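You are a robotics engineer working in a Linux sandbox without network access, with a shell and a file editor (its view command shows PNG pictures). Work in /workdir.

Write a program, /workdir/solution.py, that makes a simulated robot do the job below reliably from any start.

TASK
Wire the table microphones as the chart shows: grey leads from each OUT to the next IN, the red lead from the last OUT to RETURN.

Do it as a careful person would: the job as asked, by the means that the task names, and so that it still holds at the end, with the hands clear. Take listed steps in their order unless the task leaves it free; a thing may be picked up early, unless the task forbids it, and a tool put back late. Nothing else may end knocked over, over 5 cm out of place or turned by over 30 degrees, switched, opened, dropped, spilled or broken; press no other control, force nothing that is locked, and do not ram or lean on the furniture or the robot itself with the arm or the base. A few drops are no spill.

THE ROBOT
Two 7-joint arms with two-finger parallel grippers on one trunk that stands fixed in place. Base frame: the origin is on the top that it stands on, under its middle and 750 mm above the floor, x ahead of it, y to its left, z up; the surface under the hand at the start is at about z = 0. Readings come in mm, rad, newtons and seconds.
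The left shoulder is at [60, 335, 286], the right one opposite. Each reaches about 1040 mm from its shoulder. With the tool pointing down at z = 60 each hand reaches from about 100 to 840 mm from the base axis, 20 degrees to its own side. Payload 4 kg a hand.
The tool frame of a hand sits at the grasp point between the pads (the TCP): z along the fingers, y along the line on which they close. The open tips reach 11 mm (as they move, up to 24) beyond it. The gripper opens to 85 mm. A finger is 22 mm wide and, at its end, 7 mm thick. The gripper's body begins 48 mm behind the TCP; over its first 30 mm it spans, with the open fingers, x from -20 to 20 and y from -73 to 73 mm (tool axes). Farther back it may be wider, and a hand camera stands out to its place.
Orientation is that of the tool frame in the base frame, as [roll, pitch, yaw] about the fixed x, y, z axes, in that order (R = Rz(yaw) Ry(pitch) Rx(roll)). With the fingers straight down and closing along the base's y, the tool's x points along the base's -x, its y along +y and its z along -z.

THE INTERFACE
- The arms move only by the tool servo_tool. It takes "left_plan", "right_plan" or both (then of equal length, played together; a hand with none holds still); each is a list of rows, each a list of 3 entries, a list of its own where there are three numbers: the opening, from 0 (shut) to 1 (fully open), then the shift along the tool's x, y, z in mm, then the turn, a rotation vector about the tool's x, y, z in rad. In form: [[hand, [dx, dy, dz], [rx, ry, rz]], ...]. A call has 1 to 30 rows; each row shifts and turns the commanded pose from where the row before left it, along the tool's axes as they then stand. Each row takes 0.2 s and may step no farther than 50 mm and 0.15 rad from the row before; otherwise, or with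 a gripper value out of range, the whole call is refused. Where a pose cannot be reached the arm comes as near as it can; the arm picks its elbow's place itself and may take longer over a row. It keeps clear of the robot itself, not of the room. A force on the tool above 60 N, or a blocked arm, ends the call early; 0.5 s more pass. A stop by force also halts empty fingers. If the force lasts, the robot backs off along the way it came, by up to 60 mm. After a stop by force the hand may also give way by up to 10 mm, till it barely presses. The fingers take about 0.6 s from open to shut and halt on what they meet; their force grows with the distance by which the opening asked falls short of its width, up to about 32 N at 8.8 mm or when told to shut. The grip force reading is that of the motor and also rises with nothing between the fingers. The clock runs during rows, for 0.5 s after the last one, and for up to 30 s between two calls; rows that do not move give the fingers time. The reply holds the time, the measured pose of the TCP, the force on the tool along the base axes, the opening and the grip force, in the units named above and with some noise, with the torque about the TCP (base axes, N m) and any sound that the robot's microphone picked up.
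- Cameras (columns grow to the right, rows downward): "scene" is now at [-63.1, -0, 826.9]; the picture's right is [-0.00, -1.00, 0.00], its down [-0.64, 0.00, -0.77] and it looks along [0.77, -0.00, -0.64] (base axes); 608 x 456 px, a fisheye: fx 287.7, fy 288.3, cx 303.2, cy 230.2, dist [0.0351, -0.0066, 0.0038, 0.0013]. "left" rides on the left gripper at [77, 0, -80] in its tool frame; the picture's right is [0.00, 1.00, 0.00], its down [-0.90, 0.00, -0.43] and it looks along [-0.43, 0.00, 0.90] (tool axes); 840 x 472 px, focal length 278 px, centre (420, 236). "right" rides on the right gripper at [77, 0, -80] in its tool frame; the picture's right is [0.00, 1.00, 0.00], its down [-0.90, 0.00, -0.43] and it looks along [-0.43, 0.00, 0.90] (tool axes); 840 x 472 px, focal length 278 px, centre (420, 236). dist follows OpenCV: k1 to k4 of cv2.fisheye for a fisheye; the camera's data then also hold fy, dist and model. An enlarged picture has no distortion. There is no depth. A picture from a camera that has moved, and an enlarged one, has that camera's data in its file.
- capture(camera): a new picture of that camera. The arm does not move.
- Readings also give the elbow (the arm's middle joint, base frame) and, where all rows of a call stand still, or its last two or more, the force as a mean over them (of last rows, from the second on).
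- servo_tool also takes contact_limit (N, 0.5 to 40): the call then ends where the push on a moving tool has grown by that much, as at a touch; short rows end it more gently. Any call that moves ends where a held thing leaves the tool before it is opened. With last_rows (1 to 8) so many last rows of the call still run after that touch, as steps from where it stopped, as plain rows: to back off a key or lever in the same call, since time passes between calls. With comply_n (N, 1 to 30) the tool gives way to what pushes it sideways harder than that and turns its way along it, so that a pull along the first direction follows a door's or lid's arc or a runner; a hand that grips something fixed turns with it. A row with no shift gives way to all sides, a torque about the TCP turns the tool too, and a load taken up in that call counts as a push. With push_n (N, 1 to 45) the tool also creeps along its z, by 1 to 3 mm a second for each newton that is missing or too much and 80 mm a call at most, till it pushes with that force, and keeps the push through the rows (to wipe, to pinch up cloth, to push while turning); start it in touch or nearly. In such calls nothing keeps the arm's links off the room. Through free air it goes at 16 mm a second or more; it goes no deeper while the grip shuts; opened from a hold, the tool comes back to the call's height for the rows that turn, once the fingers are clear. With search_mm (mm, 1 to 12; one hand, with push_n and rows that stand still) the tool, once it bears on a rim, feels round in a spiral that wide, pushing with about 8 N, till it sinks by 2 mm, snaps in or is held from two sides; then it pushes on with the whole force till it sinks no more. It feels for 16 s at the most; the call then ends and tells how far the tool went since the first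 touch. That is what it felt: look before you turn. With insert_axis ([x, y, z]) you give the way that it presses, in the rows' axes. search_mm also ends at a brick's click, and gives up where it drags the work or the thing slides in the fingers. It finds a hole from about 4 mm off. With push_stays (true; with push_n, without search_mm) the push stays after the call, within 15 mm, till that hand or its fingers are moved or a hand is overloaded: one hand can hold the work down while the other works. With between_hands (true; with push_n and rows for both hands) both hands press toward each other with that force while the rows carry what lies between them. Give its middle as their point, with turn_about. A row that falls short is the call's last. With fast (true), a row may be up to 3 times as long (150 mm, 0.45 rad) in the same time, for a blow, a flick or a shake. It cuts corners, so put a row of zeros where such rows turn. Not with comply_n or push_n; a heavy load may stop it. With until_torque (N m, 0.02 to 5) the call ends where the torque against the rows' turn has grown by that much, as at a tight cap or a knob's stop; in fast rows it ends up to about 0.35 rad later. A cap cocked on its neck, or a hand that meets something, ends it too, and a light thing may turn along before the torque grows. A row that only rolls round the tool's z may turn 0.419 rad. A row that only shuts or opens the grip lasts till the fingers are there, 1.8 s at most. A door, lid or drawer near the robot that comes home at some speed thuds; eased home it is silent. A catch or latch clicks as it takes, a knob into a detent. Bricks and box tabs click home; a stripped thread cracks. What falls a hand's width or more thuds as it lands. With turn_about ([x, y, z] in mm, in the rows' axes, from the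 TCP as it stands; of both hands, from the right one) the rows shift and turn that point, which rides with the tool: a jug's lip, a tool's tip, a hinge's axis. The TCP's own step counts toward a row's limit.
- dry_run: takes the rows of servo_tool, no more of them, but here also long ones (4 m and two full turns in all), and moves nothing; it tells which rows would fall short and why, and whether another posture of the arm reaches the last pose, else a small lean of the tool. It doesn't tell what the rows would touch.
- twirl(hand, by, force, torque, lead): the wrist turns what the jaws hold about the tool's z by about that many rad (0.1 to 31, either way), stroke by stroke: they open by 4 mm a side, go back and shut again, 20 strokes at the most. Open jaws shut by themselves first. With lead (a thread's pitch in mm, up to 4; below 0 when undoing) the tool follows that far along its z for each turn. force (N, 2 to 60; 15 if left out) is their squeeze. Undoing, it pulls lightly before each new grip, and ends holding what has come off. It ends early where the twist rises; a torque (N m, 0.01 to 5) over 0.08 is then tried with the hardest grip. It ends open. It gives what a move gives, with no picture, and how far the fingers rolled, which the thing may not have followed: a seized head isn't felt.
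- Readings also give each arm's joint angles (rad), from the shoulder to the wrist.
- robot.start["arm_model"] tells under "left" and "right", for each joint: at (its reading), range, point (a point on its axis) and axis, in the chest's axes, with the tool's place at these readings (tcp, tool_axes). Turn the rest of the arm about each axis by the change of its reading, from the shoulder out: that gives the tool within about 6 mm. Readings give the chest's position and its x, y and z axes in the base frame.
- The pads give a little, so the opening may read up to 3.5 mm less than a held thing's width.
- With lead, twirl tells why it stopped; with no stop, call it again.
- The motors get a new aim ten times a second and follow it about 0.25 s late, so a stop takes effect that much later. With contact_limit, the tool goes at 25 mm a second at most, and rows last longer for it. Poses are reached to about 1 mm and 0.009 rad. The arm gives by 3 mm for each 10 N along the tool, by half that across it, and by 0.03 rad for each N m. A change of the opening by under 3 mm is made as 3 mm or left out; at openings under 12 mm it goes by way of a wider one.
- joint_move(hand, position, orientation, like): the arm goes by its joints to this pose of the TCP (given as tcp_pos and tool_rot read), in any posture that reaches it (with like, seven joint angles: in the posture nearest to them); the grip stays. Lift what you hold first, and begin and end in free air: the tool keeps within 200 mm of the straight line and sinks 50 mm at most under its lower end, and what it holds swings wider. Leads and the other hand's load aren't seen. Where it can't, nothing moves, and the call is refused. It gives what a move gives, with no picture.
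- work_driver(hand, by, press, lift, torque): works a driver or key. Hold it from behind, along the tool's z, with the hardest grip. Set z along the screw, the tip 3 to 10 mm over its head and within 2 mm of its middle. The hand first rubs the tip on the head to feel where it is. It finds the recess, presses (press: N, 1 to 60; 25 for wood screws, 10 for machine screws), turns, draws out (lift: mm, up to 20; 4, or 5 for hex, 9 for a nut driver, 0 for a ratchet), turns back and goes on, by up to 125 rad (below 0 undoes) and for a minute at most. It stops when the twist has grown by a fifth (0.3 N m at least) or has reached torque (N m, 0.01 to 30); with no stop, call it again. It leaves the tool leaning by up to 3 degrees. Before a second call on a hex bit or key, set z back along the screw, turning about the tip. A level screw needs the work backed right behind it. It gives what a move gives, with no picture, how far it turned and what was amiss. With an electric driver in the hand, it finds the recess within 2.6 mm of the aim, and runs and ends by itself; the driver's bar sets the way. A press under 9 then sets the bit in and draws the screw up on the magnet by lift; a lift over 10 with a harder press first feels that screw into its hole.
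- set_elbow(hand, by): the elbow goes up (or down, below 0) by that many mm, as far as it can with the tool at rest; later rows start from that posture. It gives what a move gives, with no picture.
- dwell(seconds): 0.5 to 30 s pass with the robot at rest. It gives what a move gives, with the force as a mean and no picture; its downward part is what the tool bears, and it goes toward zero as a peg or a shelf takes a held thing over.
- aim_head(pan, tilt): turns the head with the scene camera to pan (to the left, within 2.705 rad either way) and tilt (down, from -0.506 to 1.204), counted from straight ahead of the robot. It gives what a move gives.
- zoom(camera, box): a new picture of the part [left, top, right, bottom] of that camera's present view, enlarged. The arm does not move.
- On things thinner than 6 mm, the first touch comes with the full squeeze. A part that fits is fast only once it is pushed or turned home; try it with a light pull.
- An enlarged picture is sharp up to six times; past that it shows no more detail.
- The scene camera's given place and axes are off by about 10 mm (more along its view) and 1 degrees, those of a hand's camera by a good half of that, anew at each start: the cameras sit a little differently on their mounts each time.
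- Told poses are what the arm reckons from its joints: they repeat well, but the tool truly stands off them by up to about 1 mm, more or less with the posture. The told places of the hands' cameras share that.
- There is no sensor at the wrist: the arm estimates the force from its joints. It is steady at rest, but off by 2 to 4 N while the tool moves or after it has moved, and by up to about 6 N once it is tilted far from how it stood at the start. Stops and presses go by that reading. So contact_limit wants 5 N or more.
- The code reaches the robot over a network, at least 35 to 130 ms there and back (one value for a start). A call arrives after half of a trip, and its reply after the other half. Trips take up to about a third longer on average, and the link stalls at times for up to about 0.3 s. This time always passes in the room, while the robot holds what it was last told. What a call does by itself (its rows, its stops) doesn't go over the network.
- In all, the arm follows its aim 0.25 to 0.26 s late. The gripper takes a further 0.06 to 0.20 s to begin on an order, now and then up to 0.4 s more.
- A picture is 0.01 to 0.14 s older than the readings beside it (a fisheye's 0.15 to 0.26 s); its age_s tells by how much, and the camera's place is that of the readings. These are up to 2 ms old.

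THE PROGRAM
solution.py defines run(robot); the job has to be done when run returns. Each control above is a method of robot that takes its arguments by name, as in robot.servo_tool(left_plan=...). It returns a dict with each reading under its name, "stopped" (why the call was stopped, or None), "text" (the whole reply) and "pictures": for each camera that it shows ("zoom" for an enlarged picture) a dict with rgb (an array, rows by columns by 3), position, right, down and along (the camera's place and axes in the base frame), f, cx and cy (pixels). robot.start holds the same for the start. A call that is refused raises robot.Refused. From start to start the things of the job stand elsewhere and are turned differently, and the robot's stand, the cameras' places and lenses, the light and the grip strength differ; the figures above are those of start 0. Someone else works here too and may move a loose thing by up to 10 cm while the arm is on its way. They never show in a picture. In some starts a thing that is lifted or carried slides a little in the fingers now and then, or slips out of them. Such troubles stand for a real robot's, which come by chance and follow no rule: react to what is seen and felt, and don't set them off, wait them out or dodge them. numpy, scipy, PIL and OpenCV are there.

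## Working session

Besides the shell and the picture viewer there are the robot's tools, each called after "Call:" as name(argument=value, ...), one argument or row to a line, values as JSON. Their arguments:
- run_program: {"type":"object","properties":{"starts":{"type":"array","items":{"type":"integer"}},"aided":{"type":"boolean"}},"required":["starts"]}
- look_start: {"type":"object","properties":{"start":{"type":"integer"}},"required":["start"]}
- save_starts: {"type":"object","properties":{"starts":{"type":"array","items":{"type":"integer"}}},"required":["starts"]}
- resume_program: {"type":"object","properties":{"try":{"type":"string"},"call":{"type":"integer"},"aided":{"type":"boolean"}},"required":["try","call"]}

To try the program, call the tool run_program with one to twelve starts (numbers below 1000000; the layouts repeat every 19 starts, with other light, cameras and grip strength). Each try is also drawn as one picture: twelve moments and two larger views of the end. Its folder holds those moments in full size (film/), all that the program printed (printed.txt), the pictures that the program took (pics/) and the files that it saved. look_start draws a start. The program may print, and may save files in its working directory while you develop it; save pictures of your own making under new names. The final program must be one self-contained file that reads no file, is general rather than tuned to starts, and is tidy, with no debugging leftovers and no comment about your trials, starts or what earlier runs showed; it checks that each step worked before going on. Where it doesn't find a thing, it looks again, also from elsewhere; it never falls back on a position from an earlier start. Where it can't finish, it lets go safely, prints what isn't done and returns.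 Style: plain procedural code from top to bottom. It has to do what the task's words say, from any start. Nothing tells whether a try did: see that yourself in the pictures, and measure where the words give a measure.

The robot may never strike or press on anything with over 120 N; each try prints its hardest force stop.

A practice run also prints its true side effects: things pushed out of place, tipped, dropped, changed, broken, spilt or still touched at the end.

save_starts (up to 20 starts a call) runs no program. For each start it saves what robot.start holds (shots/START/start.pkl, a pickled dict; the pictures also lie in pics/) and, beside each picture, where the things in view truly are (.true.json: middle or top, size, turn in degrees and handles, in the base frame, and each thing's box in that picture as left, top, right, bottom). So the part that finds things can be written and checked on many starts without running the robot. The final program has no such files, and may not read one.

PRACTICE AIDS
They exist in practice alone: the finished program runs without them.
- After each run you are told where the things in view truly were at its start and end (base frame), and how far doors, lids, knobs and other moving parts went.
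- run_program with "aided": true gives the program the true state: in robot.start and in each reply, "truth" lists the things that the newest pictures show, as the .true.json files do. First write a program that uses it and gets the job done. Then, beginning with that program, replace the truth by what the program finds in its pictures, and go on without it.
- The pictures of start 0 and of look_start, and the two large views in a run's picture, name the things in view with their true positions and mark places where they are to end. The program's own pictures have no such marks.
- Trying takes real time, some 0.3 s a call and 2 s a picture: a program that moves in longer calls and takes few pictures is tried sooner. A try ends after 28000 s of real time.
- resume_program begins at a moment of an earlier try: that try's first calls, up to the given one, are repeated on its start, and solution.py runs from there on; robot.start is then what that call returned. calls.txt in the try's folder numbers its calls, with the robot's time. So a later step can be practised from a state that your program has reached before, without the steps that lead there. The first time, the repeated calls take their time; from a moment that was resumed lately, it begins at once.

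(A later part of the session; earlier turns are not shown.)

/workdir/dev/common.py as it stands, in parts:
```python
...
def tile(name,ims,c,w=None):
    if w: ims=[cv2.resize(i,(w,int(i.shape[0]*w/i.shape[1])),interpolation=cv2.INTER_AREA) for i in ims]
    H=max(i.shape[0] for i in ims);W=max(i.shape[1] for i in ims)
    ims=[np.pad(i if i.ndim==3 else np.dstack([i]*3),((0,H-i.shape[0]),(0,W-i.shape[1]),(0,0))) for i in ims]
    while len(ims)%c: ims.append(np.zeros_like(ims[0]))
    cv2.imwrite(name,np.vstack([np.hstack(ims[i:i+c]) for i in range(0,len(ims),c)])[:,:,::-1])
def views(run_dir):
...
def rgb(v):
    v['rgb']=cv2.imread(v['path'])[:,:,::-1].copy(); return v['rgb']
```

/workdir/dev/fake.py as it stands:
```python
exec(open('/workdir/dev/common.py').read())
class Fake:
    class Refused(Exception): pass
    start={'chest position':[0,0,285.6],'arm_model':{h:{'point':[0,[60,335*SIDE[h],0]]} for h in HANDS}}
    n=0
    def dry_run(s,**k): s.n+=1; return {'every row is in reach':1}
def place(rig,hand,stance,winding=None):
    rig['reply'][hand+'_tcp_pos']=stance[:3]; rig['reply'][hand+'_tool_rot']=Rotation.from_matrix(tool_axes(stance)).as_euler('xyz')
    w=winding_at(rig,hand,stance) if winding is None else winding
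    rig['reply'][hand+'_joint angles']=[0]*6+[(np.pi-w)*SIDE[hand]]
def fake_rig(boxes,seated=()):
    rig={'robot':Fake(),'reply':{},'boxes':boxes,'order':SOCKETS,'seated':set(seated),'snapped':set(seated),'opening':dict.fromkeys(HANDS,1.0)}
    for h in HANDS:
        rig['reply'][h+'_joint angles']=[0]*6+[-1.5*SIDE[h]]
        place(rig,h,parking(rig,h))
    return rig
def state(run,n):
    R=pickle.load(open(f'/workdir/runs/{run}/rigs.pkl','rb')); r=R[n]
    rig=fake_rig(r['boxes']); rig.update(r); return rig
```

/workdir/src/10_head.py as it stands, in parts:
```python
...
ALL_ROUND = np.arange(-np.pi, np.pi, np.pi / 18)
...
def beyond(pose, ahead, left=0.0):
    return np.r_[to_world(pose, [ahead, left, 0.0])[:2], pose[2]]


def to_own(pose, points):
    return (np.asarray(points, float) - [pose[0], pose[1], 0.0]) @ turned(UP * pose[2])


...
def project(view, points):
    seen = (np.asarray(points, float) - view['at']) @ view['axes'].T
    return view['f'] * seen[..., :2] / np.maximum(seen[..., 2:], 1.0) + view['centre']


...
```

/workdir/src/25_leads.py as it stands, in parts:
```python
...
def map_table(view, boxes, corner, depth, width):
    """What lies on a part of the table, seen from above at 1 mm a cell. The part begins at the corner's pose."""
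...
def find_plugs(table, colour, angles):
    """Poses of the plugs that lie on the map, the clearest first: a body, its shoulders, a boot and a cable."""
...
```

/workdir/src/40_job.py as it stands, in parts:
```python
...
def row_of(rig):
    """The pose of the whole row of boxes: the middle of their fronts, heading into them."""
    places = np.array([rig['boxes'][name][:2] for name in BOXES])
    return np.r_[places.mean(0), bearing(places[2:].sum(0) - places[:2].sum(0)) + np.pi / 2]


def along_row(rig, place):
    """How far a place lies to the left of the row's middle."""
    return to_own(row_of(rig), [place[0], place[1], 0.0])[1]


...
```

```bash
cd /workdir && cat src/30_move.py; cat dev/t_x.py dev/t_ord.py dev/hooked.txt build.sh
```

```text
# ---------------------------------------------------------------- moving the arms

def other(hand):
    return HANDS[1 - HANDS.index(hand)]


def order(rig, control, **arguments):
    rig['reply'] = getattr(rig['robot'], control)(**arguments)
    return rig['reply']


def reading(rig, hand, name):
    return np.array(rig['reply'][hand + '_' + name], float)


def stance_of(rig, hand):
    axes = Rotation.from_euler('xyz', reading(rig, hand, 'tool_rot')).as_matrix()
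    heading, roll, pitch = Rotation.from_matrix(axes * [-1.0, 1.0, -1.0]).as_euler('ZXY')
    return np.r_[reading(rig, hand, 'tcp_pos'), heading, -pitch, roll]


def between(stances, step, turn):
    """The stances with as many between them as keep each step this small."""
    steps = [stances[0]]
    for start, end in zip(stances, stances[1:]):
        count = max(np.linalg.norm((end - start)[:3]) / step, np.abs(end - start)[3:].sum() / turn, 1)
        steps += list(np.linspace(start, end, int(np.ceil(count)) + 1)[1:])
    return steps


def rows_for(stances, opening):
    rows = []
    for start, end in zip(stances, stances[1:]):
        back = tool_axes(start).T
        rows.append([opening, (back @ (end - start)[:3]).tolist(),
                     Rotation.from_matrix(back @ tool_axes(end)).as_rotvec().tolist()])
    return rows


def chained(start, stances):
    """The start and the stances after it, each turned to by the short way."""
    stances = np.array([start, *stances])
    stances[:, 3] = np.unwrap(stances[:, 3])
    return stances


def follow(rig, hand, way, step=45.0, rest=0, **options):
    """Go along a way that begins where the hand is, then rest for some rows; tells whether it got to the end."""
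    steps = between(way, step, min(0.14, step / 150))
    rows = rows_for(steps + steps[-1:] * rest, rig['opening'][hand])
    for first in range(0, len(rows), 30):
        if order(rig, 'servo_tool', **{hand + '_plan': rows[first:first + 30]}, **options)['stopped']:
            return False
    return np.linalg.norm((stance_of(rig, hand) - way[-1])[:3]) < 12


def move(rig, hand, stances, **options):
    return follow(rig, hand, chained(stance_of(rig, hand), stances), **options)


def set_fingers(rig, hand, opening):
    rig['opening'][hand] = opening
    order(rig, 'servo_tool', **{hand + '_plan': [[opening, [0, 0, 0], [0, 0, 0]]] * 2})


def settle(rig, hand, stance):
    """Work off what is left of the way to a stance."""
    for _ in range(4):
        now, goal = chained(stance_of(rig, hand), [stance])
        if np.linalg.norm((goal - now)[:3]) < 0.6:
            break
        move(rig, hand, [now + 0.6 * (goal - now)], rest=1)


def shoulder_of(rig, hand):
    start = rig['robot'].start
    return np.array(start['chest position']) + start['arm_model'][hand]['point'][1]


def arm_span(rig, hand, stance):
    """The way from the shoulder to the wrist."""
    return stance[:3] - WRIST * tool_axes(stance)[:, 2] - shoulder_of(rig, hand)


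def in_span(rig, hand, stances):
    return all(245 < np.linalg.norm(arm_span(rig, hand, stance)) < 728 for stance in stances)


def cramp(rig, hand, stance):
    """By how much the wrist is too near: for the arm to fold, or for the elbow not to swing back into the room."""
    span = arm_span(rig, hand, stance)
    return max(245 - np.linalg.norm(span), FOREARM - np.linalg.norm(span - UP * UPPER_ARM), 0.0)


def arm_bearing(rig, hand, stance):
    return bearing(arm_span(rig, hand, stance))


def wrist_bend(rig, hand, stance):
    """The angle between the forearm and the hand, with the elbow up. A nearly straight wrist moves wildly."""
    span = arm_span(rig, hand, stance)
    length = np.linalg.norm(span)
    droop = np.arccos(np.clip((length ** 2 + FOREARM ** 2 - UPPER_ARM ** 2) / (2 * length * FOREARM), -1, 1))
    slope = np.arcsin(span[2] / length) - droop
    return np.arccos((direction(bearing(span)) * np.cos(slope) + UP * np.sin(slope)) @ tool_axes(stance)[:, 2])


def winding_at(rig, hand, stance):
    """The hand's heading counted from the arm's. The wrist has its stops at none and at a full turn."""
    return (stance[3] - arm_bearing(rig, hand, stance)) % (2 * np.pi)


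def windings(rig, hand, stances):
    """How far the wrist may be wound for these stances, the better choice first."""
    turns = np.unwrap([winding_at(rig, hand, stance) for stance in stances])
    middle, spread = (turns.max() + turns.min()) / 2 % (2 * np.pi), np.ptp(turns) / 2
    return [each for each in (middle, middle - 2 * np.pi * np.sign(middle - np.pi))
            if abs(each - np.pi) + spread < np.pi + 0.6]


def wound(rig, hand):
    return np.pi - SIDE[hand] * reading(rig, hand, 'joint angles')[6]


def parking(rig, hand):
    """The hand's place aloft, with the wrist wound much as it is."""
    stance = np.array([430.0, SIDE[hand] * 260.0, 440.0, 0.0, 0.0, 0.0])
    stance[3] = arm_bearing(rig, hand, stance) + np.clip(wound(rig, hand), 1.0, 2 * np.pi - 1.0)
    return stance


def box_balls(rig, solid=True):
    """Balls (x, y, z, radius) that fill what stands on the boxes and, if solid, the boxes and their plugs."""
    balls = []
    for name, pose in rig['boxes'].items():
        side, depth = BOX_WIDTH[name] / 2, BOX_DEPTH[name]
        block = corners(np.linspace(0, depth, 11), np.linspace(-side, side, 13), np.linspace(10, BOX_TOP, 4))
        plugs = corners(np.arange(-40, 0, 6), [socket_side(each) for each in rig['seated'] if each[0] == name],
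                        [SOCKET_HEIGHT]).reshape(-1, 3)
        rising = KNOB if name == 'CONTROL' else np.linspace(GOOSENECK[:-1], GOOSENECK[1:], 9).reshape(-1, 4)
        for points, radius in ((rising[:, :3], rising[:, 3]), (block, 0.0), (plugs, 5.0))[:3 if solid else 1]:
            balls.append(np.c_[to_world(pose, points), np.full(len(points), radius)])
    return np.concatenate(balls)


def hand_balls(stance):
    balls = []
    for block in HAND_SHAPE:
        points = block[:3] + corners(*[np.linspace(-half, half, int(np.ceil(half / 6)) + 1) for half in block[3:6]])
        balls.append(np.c_[stance[:3] + points @ tool_axes(stance).T, np.full(len(points), block[6])])
    return np.concatenate(balls)


def clearance(balls, stances):
    """The least distance between the balls and a hand at these stances, up to 50 mm."""
    least = 50.0
    for stance in stances:
        own = (balls[:, :3] - stance[:3]) @ tool_axes(stance)
        near = (np.abs(own[:, :2]).max(1) < 190) & (own[:, 2] < 100)
        outside = np.maximum(np.abs(own[near, None] - HAND_SHAPE[:, :3]) - HAND_SHAPE[:, 3:6], 0.0)
        least = np.min(np.linalg.norm(outside, axis=-1) - HAND_SHAPE[:, 6] - balls[near, 3:], initial=least)
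    return least


def ways_to(rig, hand, goal, winding, neighbour):
    """Ways from where the hand is to the goal, clear of the boxes and of the other hand; the shortest first."""
    start, goal = stance_of(rig, hand), goal.copy()
    aim = start[3] + arm_bearing(rig, hand, goal) - arm_bearing(rig, hand, start) + winding - wound(rig, hand)
    goal[3] = aim + wrap(goal[3] - aim)
    ways = [[start, goal]]
    for end, shift in itertools.product((start, goal), corners(SIDESTEPS, SIDESTEPS, (20, 110, 230))):
        via = shifted(end, shift)
        via[3] += arm_bearing(rig, hand, via) - arm_bearing(rig, hand, end)
        if via[0] > 150 and via[2] < 470 and abs(via[1]) < max(abs(end[1]), 280) and in_span(rig, hand, [via]):
            ways.append([start, via, goal])
    balls = np.r_[box_balls(rig), hand_balls(neighbour)]
    ends = [(end, clearance(balls, [end])) for end in (start, goal)]
    tightest = max(cramp(rig, hand, start), cramp(rig, hand, goal)) + 5

    def is_free(stance):
        needed = min(33.0, *(room + 0.1 * np.linalg.norm((stance - end)[:3]) for end, room in ends)) - 3.0
        return cramp(rig, hand, stance) < tightest and clearance(balls, [stance]) > needed

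    ways.sort(key=lambda way: np.linalg.norm(np.diff(way, axis=0)[:, :3], axis=1).sum())
    return (way for way in ways if all(is_free(stance) for stance in between(way, 20.0, 0.2)))


def reachable(rig, *legs):
    """Whether the arms can go these ways (hand, stances from where it is), one after the other."""
    plans = {hand: [] for hand, _ in legs}
    for hand, way in legs:
        rows = rows_for(between(way, 700.0, 1.7), 0.3 if hand == legs[-1][0] else 0.0)
        for each, plan in plans.items():
            plan += rows if each == hand else [[0.0, [0, 0, 0], [0, 0, 0]]] * len(rows)
    try:
        return 'every row is in reach' in rig['robot'].dry_run(**{hand + '_plan': plans[hand] for hand in plans})
    except rig['robot'].Refused:
        return False


def route(rig, hand, work, before=None):
    """A way to the first of these stances from which the hand gets through them all, or None.

    The other hand stands still, or goes the way given as before.
    """
    legs = [(other(hand), before)] if before else []
    neighbour = before[-1] if before else stance_of(rig, other(hand))
    for winding in windings(rig, hand, work) if in_span(rig, hand, work) else ():
        for way in itertools.islice(ways_to(rig, hand, work[0], winding, neighbour), 3):
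            if reachable(rig, *legs, (hand, [*way[:-1], *chained(way[-1], work[1:])])):
                return way
    return None


def travel(rig, hand, way, opening, rest=0):
    rig['opening'][hand] = opening
    if way is None or not follow(rig, hand, way, rest=rest):
        raise Miss(f'the {hand} hand did not get through')
    rig['way back'][hand] = between(way, 45.0, 0.3)[::-1]


def try_parking(rig, hand):
    if np.linalg.norm((parking(rig, hand) - stance_of(rig, hand))[:3]) < 20:
        return True
    way = route(rig, hand, [parking(rig, hand)])
    return way is not None and follow(rig, hand, way)


def park(rig, hand):
    """Take a hand to its place aloft; if need be after the other hand, or else back by the way that it came."""
    if not try_parking(rig, hand):
        try_parking(rig, other(hand))
        if not try_parking(rig, hand):
            travel(rig, hand, chained(stance_of(rig, hand), rig['way back'][hand]), rig['opening'][hand])


def unflip(rig, hand):
    """Give an arm its usual posture if its first joint is turned round, where it has little play."""
    joints = reading(rig, hand, 'joint angles')
    if abs(joints[0]) > 2.0:
        park(rig, hand)
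        order(rig, 'joint_move', hand=hand, position=reading(rig, hand, 'tcp_pos').tolist(),
              orientation=reading(rig, hand, 'tool_rot').tolist(),
              like=[0.0, 0.2, 0.0, 1.4, 0.0, 1.5, reading(rig, hand, 'joint angles')[6]])


def look(rig, hand, target, span):
    """An enlarged picture that spans so many mm at the target, with the camera's place."""
    stance = stance_of(rig, hand)
    at, axes = rig['mount'][hand]
    view = {'at': stance[:3] + tool_axes(stance) @ at, 'axes': axes @ tool_axes(stance).T}
    whole = rig['robot'].start['pictures'][hand]
    size = np.array(whole['rgb'].shape[1::-1], float)
    middle = project({**view, 'f': whole['f'], 'centre': size / 2}, target)
    part = size * np.clip(whole['f'] * span / ((target - view['at']) @ view['axes'][2]) / size[0], 1 / 6, 1)
    corner = np.clip(middle - part / 2, 0, size - part)
    picture = rig['robot'].zoom(camera=hand, box=[*corner, *(corner + part)])['pictures']['zoom']
    return {**view, **lens_of(picture), 'rgb': picture['rgb']}
exec(open('/workdir/dev/fake.py').read())
def crossings(table, first, second):
    gaps = np.linalg.norm(first[4:-4, None] - second[4:-4], axis=-1)
    out=[]
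    for meeting in peaks(-np.float32(gaps), 5, -2.2):
        parts = [run[step:step + 9] for run, step in zip((first, second), meeting)]
        ways=[p[-1]-p[0] for p in parts]
        slant = abs(np.sin(bearing(ways[0]) - bearing(ways[1])))
        if slant<0.2: continue
        lights = [on_map(table, 'light', part[1:-1]).mean() for part in parts]
        out.append((tuple(int(m+4)*3 for m in meeting),round(float(slant),2),round(float(lights[0]-lights[1]),2)))
    return sorted(out)
for run in sys.argv[1:]:
    run,_,i=run.partition(':')
    V=views('/workdir/runs/'+run)
    idx=[int(i)] if i else [k for k,v in enumerate(V) if v['tag']=='survey' and not v['order']]
    for i in idx:
        v=V[i]; rgb(v); rig=fake_rig(v['boxes'])
        row=row_of(rig); m=to_own(row,v['target'])
        table=map_table(v,rig['boxes'],beyond(row,m[0]-200,m[1]-350),420,700)
        plugs=sorted(find_plugs(table,'grey',ALL_ROUND),key=lambda p:along_row(rig,p))
        runs=[cable_of(table,'grey',p,170)*[1,1,0] for p in plugs]
        r=[(a,b,c) for a,b in itertools.combinations(range(len(plugs)),2) if (c:=crossings(table,runs[a],runs[b]))]
        if r: print(run[4:],i,len(plugs),*r)
exec(open('/workdir/dev/fake.py').read())
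_om=on_map
for run in sys.argv[1:]:
    run,_,i=run.partition(':')
    v=views('/workdir/runs/'+run)[int(i or 0)]; rgb(v); rig=fake_rig(v['boxes'])
    row=row_of(rig); m=to_own(row,v['target'])
    table=map_table(v,rig['boxes'],beyond(row,m[0]-200,m[1]-350),420,700)
    plugs=loose_plugs(rig,'grey',table,v)
    offset = (np.mean([along_row(rig, plug) for plug in plugs]) - np.mean([along_row(rig, seat_of(rig, socket)) for socket in SOCKETS[:6]]))
    L=[]
    def on_map(t,l,p,o=0.0):
        r=_om(t,l,p,o)
        if l=='light': L.append((r.mean().round(2),round(sys._getframe(1).f_locals.get('slant') or sys._getframe(2).f_locals.get('slant'),2)))
        return r
    print(run,i,len(plugs),round(offset),crossed_pair(table,plugs),*L)
serve sort_out crossed_pair choose_plug plan_insertion plan_fetching plan_shift plan_clearing plan_pull hold_down route measure_box pick_plug push_home shift_plug pull_cable make_room clear_away is_covered find_plugs fit_box is_seated
#!/bin/bash
# build.sh [final]
cd /workdir
cat src/*.py > solution.py
if [ "$1" != final ]; then
  echo "_HOOKED = '$(cat dev/hooked.txt)'" >> solution.py
  [ -n "$1" ] && cat "$1" >> solution.py
  cat dev/hook.py >> solution.py
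fi
python -m py_compile solution.py && wc -l solution.py
```

```bash
cd /workdir && time python dev/t_x.py $(ls runs | grep -E '^03[135]_') 2>&1 | cut -c1-220; cat dev/scramble.py | head -60; cat dev/fake.py
```

```text
start49 0 6 (1, 2, [((63, 63), 0.75, -0.04)])
start68 0 6 (1, 2, [((66, 57), 0.74, -0.01)])
start1001 8 6 (3, 4, [((42, 69), 0.64, -0.03)])
start1002 5 6 (2, 4, [((150, 81), 0.99, 0.08)]) (3, 4, [((63, 24), 0.84, 0.07), ((114, 81), 0.99, 0.08)])
start1002 7 6 (2, 4, [((150, 81), 0.98, 0.09)]) (3, 4, [((60, 24), 0.88, 0.09), ((114, 81), 0.98, 0.07)])
start1002 9 6 (3, 4, [((132, 96), 0.49, -0.09)]) (4, 5, [((96, 129), 0.51, 0.08)])
start1003 5 5 (3, 4, [((57, 96), 0.4, 0.02)])
start1004 0 6 (1, 2, [((36, 39), 0.94, -0.04), ((102, 102), 0.98, 0.07)])
start1004 1 6 (0, 2, [((150, 123), 0.98, 0.11)]) (0, 3, [((150, 141), 0.99, 0.09)]) (1, 2, [((27, 39), 0.93, -0.07), ((111, 123), 0.99, 0.1)]) (1, 3, [((111, 141), 0.99, 0.07)])
start1004 2 6 (1, 2, [((12, 45), 0.97, -0.05), ((90, 132), 0.98, 0.07)]) (1, 3, [((90, 135), 0.98, 0.08)])
start1004 5 6 (0, 2, [((144, 153), 0.75, 0.07)]) (0, 4, [((147, 123), 0.7, 0.08)]) (1, 2, [((126, 153), 0.74, 0.07)]) (1, 4, [((123, 123), 0.69, 0.08)]) (3, 4, [((60, 69), 0.83, -0.02)])
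start1004 7 6 (0, 2, [((153, 99), 0.98, 0.05)]) (1, 2, [((36, 33), 0.97, -0.05), ((111, 99), 0.98, 0.07)]) (3, 4, [((120, 102), 0.52, -0.07)]) (4, 5, [((102, 144), 0.25, 0.04)])
start1004 9 6 (0, 1, [((153, 96), 0.62, 0.08)]) (1, 2, [((96, 120), 0.64, -0.09)]) (3, 4, [((120, 99), 0.79, -0.09)]) (4, 5, [((99, 150), 0.77, 0.09)])
start1008 0 5 (3, 4, [((87, 132), 0.4, 0.01)])

_wire = wire
def wire(rig):
    rng = np.random.default_rng(int(rig['robot'].start['pictures']['scene']['rgb'].astype(int).sum()) % 2**31)
    done = 0
    for k in range(8):
        if done == 4: break
        try:
            clear_away(rig)
            for hand in HANDS: unflip(rig, hand)
            socket = SOCKETS[rng.integers(8)]
            table, view = survey(rig, socket, 0)
            colour = colour_of(socket)
            plugs = find_plugs(table, colour, ALL_ROUND)
            if not plugs: continue
            plug = plugs[rng.integers(len(plugs))]
            by_cable = colour == 'grey' and rng.random() < 0.5
            if by_cable:
                run = cable_of(table, colour, plug, 150); i = 42
                plug = np.r_[run[i, :2], bearing(run[i - 3] - run[i + 3])]
            for _ in range(12):
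                goal = plug + [*rng.uniform(-75, 75, 2), rng.uniform(-.45, .45)]
                if not -300 < to_own(row_of(rig), goal * [1, 1, 0])[0] < (-150 if by_cable else -55) or np.hypot(*goal[:2]) < 150: continue
                plan = plan_shift(rig, plug, goal, 0.3, 5.0, (0.0, np.pi)) if by_cable else plan_shift(rig, plug, goal, 1.8, 48.0, (0.0,))
                if plan:
                    pull_cable(rig, plan) if by_cable else shift_plug(rig, colour, plug, plan)
                    done += 1
                    break
        except (Miss, rig['robot'].Refused) as miss:
            pass
    clear_away(rig)
    rig['snagged'] = False
    _log('SCRAMBLED', done)
    _wire(rig)
exec(open('/workdir/dev/common.py').read())
class Fake:
    class Refused(Exception): pass
    start={'chest position':[0,0,285.6],'arm_model':{h:{'point':[0,[60,335*SIDE[h],0]]} for h in HANDS}}
    n=0
    def dry_run(s,**k): s.n+=1; return {'every row is in reach':1}
def place(rig,hand,stance,winding=None):
    rig['reply'][hand+'_tcp_pos']=stance[:3]; rig['reply'][hand+'_tool_rot']=Rotation.from_matrix(tool_axes(stance)).as_euler('xyz')
    w=winding_at(rig,hand,stance) if winding is None else winding
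    rig['reply'][hand+'_joint angles']=[0]*6+[(np.pi-w)*SIDE[hand]]
def fake_rig(boxes,seated=()):
    rig={'robot':Fake(),'reply':{},'boxes':boxes,'order':SOCKETS,'seated':set(seated),'snapped':set(seated),'opening':dict.fromkeys(HANDS,1.0)}
    for h in HANDS:
        rig['reply'][h+'_joint angles']=[0]*6+[-1.5*SIDE[h]]
        place(rig,h,parking(rig,h))
    return rig
def state(run,n):
    R=pickle.load(open(f'/workdir/runs/{run}/rigs.pkl','rb')); r=R[n]
    rig=fake_rig(r['boxes']); rig.update(r); return rig
real	3m10.265s
user	3m19.305s
sys	0m0.608s
```

```bash
cd /workdir && cat dev/v_sur.py; python dev/v_sur.py 035_start1004 0 2 7 9 && cp /tmp/v.png /tmp/v1.png; python dev/v_sur.py 035_start1002 5 7 9 && cp /tmp/v.png /tmp/v2.png; python -c "
print(1004%19, 1002%19)"; grep -E "sort_out|crossed|SCRAMB|shift_plug" runs/035_start1004/log.txt | cut -c1-200 | head -30
```

```text
exec(open('/workdir/dev/common.py').read())
V=views('/workdir/runs/'+sys.argv[1]); ims=[]
print([(i,v['tag'][:4],v['call']) for i,v in enumerate(V)])
for i in sys.argv[2:]:
    im=rgb(V[int(i)]).copy(); cv2.putText(im,i,(5,25),0,0.9,(255,255,0),2); ims.append(im)
if ims: tile('/tmp/v.png',ims,2 if len(ims)>1 else 1,800)
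[(0, 'surv', 11), (1, 'surv', 27), (2, 'surv', 38), (3, 'pick', 41), (4, 'surv', 52), (5, 'surv', 63), (6, 'pick', 66), (7, 'surv', 76), (8, 'pick', 79), (9, 'surv', 91), (10, 'surv', 94), (11, 'meas', 99), (12, 'meas', 103), (13, 'pick', 105), (14, 'surv', 125), (15, 'surv', 142), (16, 'meas', 147), (17, 'meas', 151), (18, 'pick', 153), (19, 'surv', 167), (20, 'meas', 172), (21, 'meas', 176), (22, 'pick', 178), (23, 'surv', 198), (24, 'pick', 204), (25, 'surv', 216), (26, 'meas', 221), (27, 'meas', 225), (28, 'pick', 227), (29, 'surv', 243), (30, 'meas', 248), (31, 'meas', 252), (32, 'pick', 254), (33, 'surv', 269), (34, 'meas', 274), (35, 'meas', 278), (36, 'pick', 280), (37, 'surv', 294), (38, 'meas', 319), (39, 'surv', 322), (40, 'pick', 331), (41, 'surv', 343), (42, 'meas', 348), (43, 'meas', 352), (44, 'pick', 354), (45, 'surv', 371), (46, 'meas', 376), (47, 'meas', 380), (48, 'pick', 382), (49, 'surv', 397), (50, 'surv', 400)]
[(0, 'surv', 11), (1, 'surv', 24), (2, 'pick', 27), (3, 'surv', 37), (4, 'pick', 40), (5, 'surv', 54), (6, 'pick', 57), (7, 'surv', 67), (8, 'pick', 70), (9, 'surv', 82), (10, 'surv', 85), (11, 'meas', 90), (12, 'meas', 94), (13, 'pick', 96), (14, 'surv', 113), (15, 'pick', 119), (16, 'surv', 133), (17, 'pick', 139), (18, 'surv', 150), (19, 'meas', 155), (20, 'meas', 159), (21, 'pick', 161), (22, 'surv', 180), (23, 'meas', 185), (24, 'meas', 189), (25, 'pick', 191), (26, 'surv', 208), (27, 'meas', 213), (28, 'meas', 217), (29, 'pick', 219), (30, 'surv', 242), (31, 'meas', 247), (32, 'meas', 251), (33, 'pick', 253), (34, 'surv', 279), (35, 'meas', 284), (36, 'meas', 288), (37, 'pick', 290), (38, 'surv', 316), (39, 'surv', 330), (40, 'surv', 341), (41, 'meas', 346), (42, 'meas', 350), (43, 'pick', 352), (44, 'surv', 369), (45, 'surv', 380), (46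, 'surv', 392), (47, 'surv', 403), (48, 'surv', 416), (49, 'meas', 421), (50, 'meas', 425), (51, 'pick', 427), (52, 'surv', 446), (53, 'meas', 451), (54, 'meas', 455), (55, 'pick', 457), (56, 'surv', 467), (57, 'surv', 478), (58, 'surv', 489), (59, 'meas', 494), (60, 'meas', 498), (61, 'pick', 500), (62, 'surv', 519), (63, 'surv', 534), (64, 'surv', 547), (65, 'surv', 560), (66, 'surv', 573), (67, 'surv', 586), (68, 'surv', 599), (69, 'surv', 612), (70, 'surv', 625), (71, 'surv', 637), (72, 'surv', 648), (73, 'surv', 651), (74, 'surv', 654), (75, 'pick', 660), (76, 'surv', 672), (77, 'meas', 677), (78, 'meas', 681), (79, 'pick', 683), (80, 'surv', 702), (81, 'surv', 711), (82, 'surv', 722), (83, 'surv', 725), (84, 'surv', 728), (85, 'surv', 741), (86, 'surv', 752), (87, 'meas', 757), (88, 'meas', 761), (89, 'pick', 763), (90, 'surv', 784), (91, 'meas', 789), (92, 'meas', 793), (93, 'pick', 795), (94, 'surv', 812), (95, 'surv', 872), (96, 'surv', 932), (97, 'surv', 994), (98, 'surv', 1058), (99, 'surv', 1124), (100, 'surv', 1184), (101, 'surv', 1244), (102, 'surv', 1300), (103, 'surv', 1352), (104, 'surv', 1404)]
16 14
> shift_plug grey [349.4 69.35 -2.06]
SCRAMBLED 4
> sort_out 1 0
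  > crossed_pair ([349.3 126.6 -2.58],[551.4 23.29 -1.36],[637.3 52.61 -1.18],[401 55.54 -2.58],..6)
  < crossed_pair ([478.9 33.52 -1.71],[551.4 23.29 -1.36])
  > shift_plug grey [478.9 33.52 -1.71]
> sort_out 2 0
  > crossed_pair ([403.7 56.82 -2.58],[594.5 39.16 -1.18],[349 125.8 -2.58],[551.1 22.48 -1.36],..6)
  < crossed_pair ([453.9 25.73 -1.71],[403.7 56.82 -2.58])
  > shift_plug grey [453.9 25.73 -1.71]
> sort_out 3 0
  > crossed_pair ([386.5 99.05 -2.58],[350.3 128.7 -2.4],[592.1 37.03 -1.01],[636.5 52.78 -1.18],..6)
  > shift_plug grey [542.1 55.63 -0.31]
  > shift_plug red [187.8 152.3 -1.86]
```

View /tmp/v1.png

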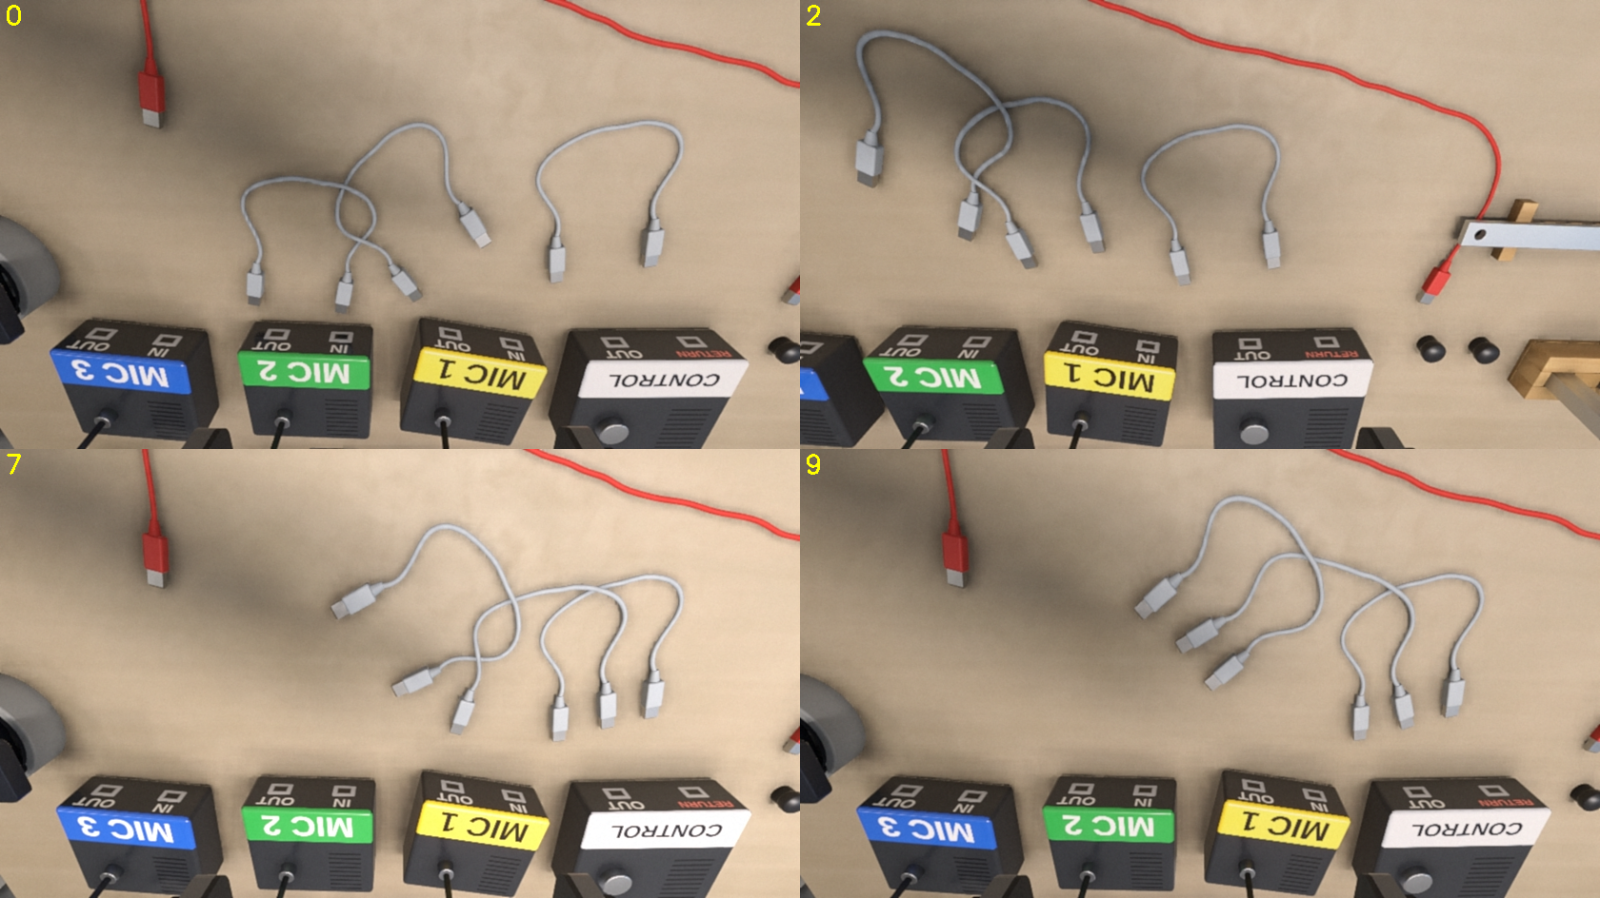

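View /tmp/v2.png

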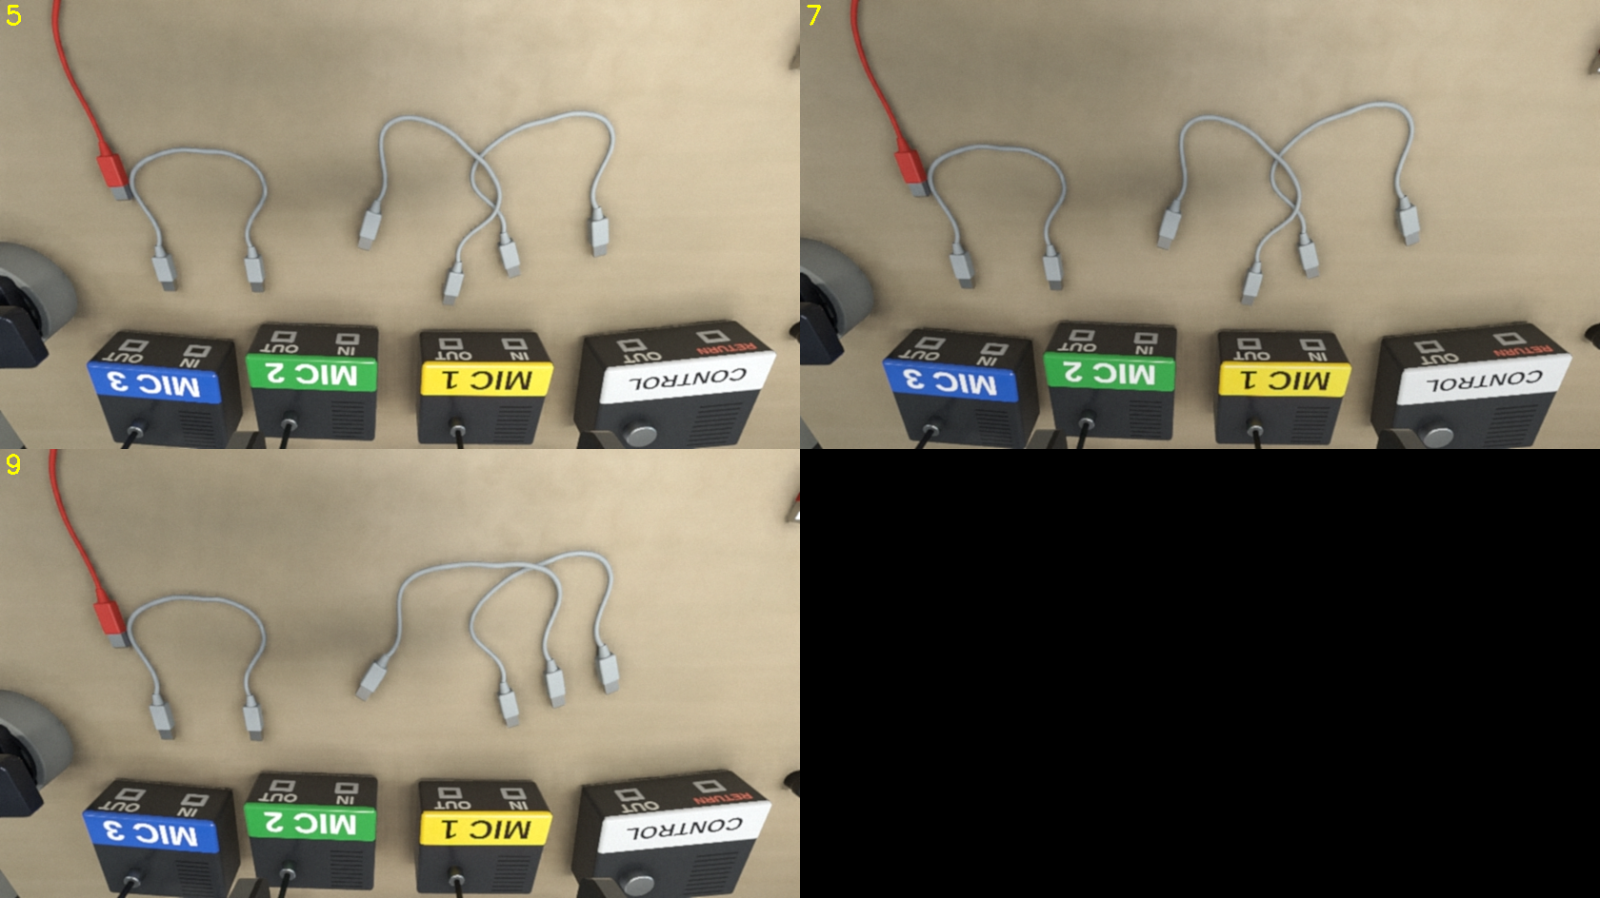

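```bash
cd /workdir && cat > dev/v_x.py <<'EOF'
exec(open('/workdir/dev/fake.py').read())
ims=[]
for run in sys.argv[1:]:
    run,_,i=run.partition(':')
    v=views('/workdir/runs/'+run)[int(i or 0)]; im=rgb(v).copy(); rig=fake_rig(v['boxes'])
    row=row_of(rig); m=to_own(row,v['target'])
    table=map_table(v,rig['boxes'],beyond(row,m[0]-200,m[1]-350),420,700)
    plugs=sorted(find_plugs(table,'grey',ALL_ROUND),key=lambda p:along_row(rig,p))
    for k,p in enumerate(plugs):
        q=project(v,np.r_[p[:2],5]); cv2.putText(im,str(k),(int(q[0]),int(q[1])+30),0,0.6,(255,255,0),2)
    cv2.putText(im,run[4:],(5,25),0,0.7,(255,255,0),2); ims.append(im)
tile('/tmp/v.png',ims,2,800)
EOF
python dev/v_x.py 031_start49 033_start68 035_start1001:8 035_start1003:5 035_start1008:0 033_start54 2>&1 | tail -3; ls runs | grep -E "start(16|35|54|73|92)$"
```

```text
      ~~~~~^^^^^^^^^^^^^^^^^^^^^^
  File "<string>", line 27, in views
FileNotFoundError: [Errno 2] No such file or directory: '/workdir/runs/033_start54/views.pkl'
012_start16
015_start16
016_start16
017_start16
018_start16
022_start16
023_start16
025_start35
026_start35
027_start35
028_start35
029_start54
030_start35
030_start54
030_start73
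030_start92
```

```bash
cd /workdir && python dev/v_x.py 031_start49 033_start68 035_start1001:8 035_start1003:5 035_start1008:0 030_start54:2 2>&1 | tail -3; python dev/t_x.py 030_start35 030_start54 030_start73 030_start92 029_start54
```

```text
start35 0 6 (1, 2, [((33, 36), 0.95, -0.11), ((102, 96), 0.98, 0.14)])
start35 2 6 (0, 1, [((144, 90), 0.56, 0.19)]) (1, 2, [((90, 117), 0.57, -0.19)])
start54 0 6 (1, 2, [((39, 39), 0.95, -0.06), ((105, 102), 0.98, 0.11)])
start54 2 6 (0, 1, [((147, 84), 0.53, 0.09)]) (1, 2, [((84, 114), 0.54, -0.1)])
start73 0 6 (1, 2, [((39, 36), 0.95, -0.05), ((108, 96), 0.97, 0.09)])
start73 2 6 (0, 1, [((147, 87), 0.59, 0.11)]) (1, 2, [((90, 114), 0.55, -0.12)])
start92 0 6 (1, 2, [((39, 36), 0.95, -0.21), ((105, 99), 0.98, 0.14)])
start92 2 6 (0, 1, [((153, 90), 0.47, 0.1)]) (1, 2, [((96, 105), 0.52, -0.11)])
start54 0 6 (1, 2, [((36, 39), 0.94, -0.13), ((102, 102), 0.98, 0.01)])
```

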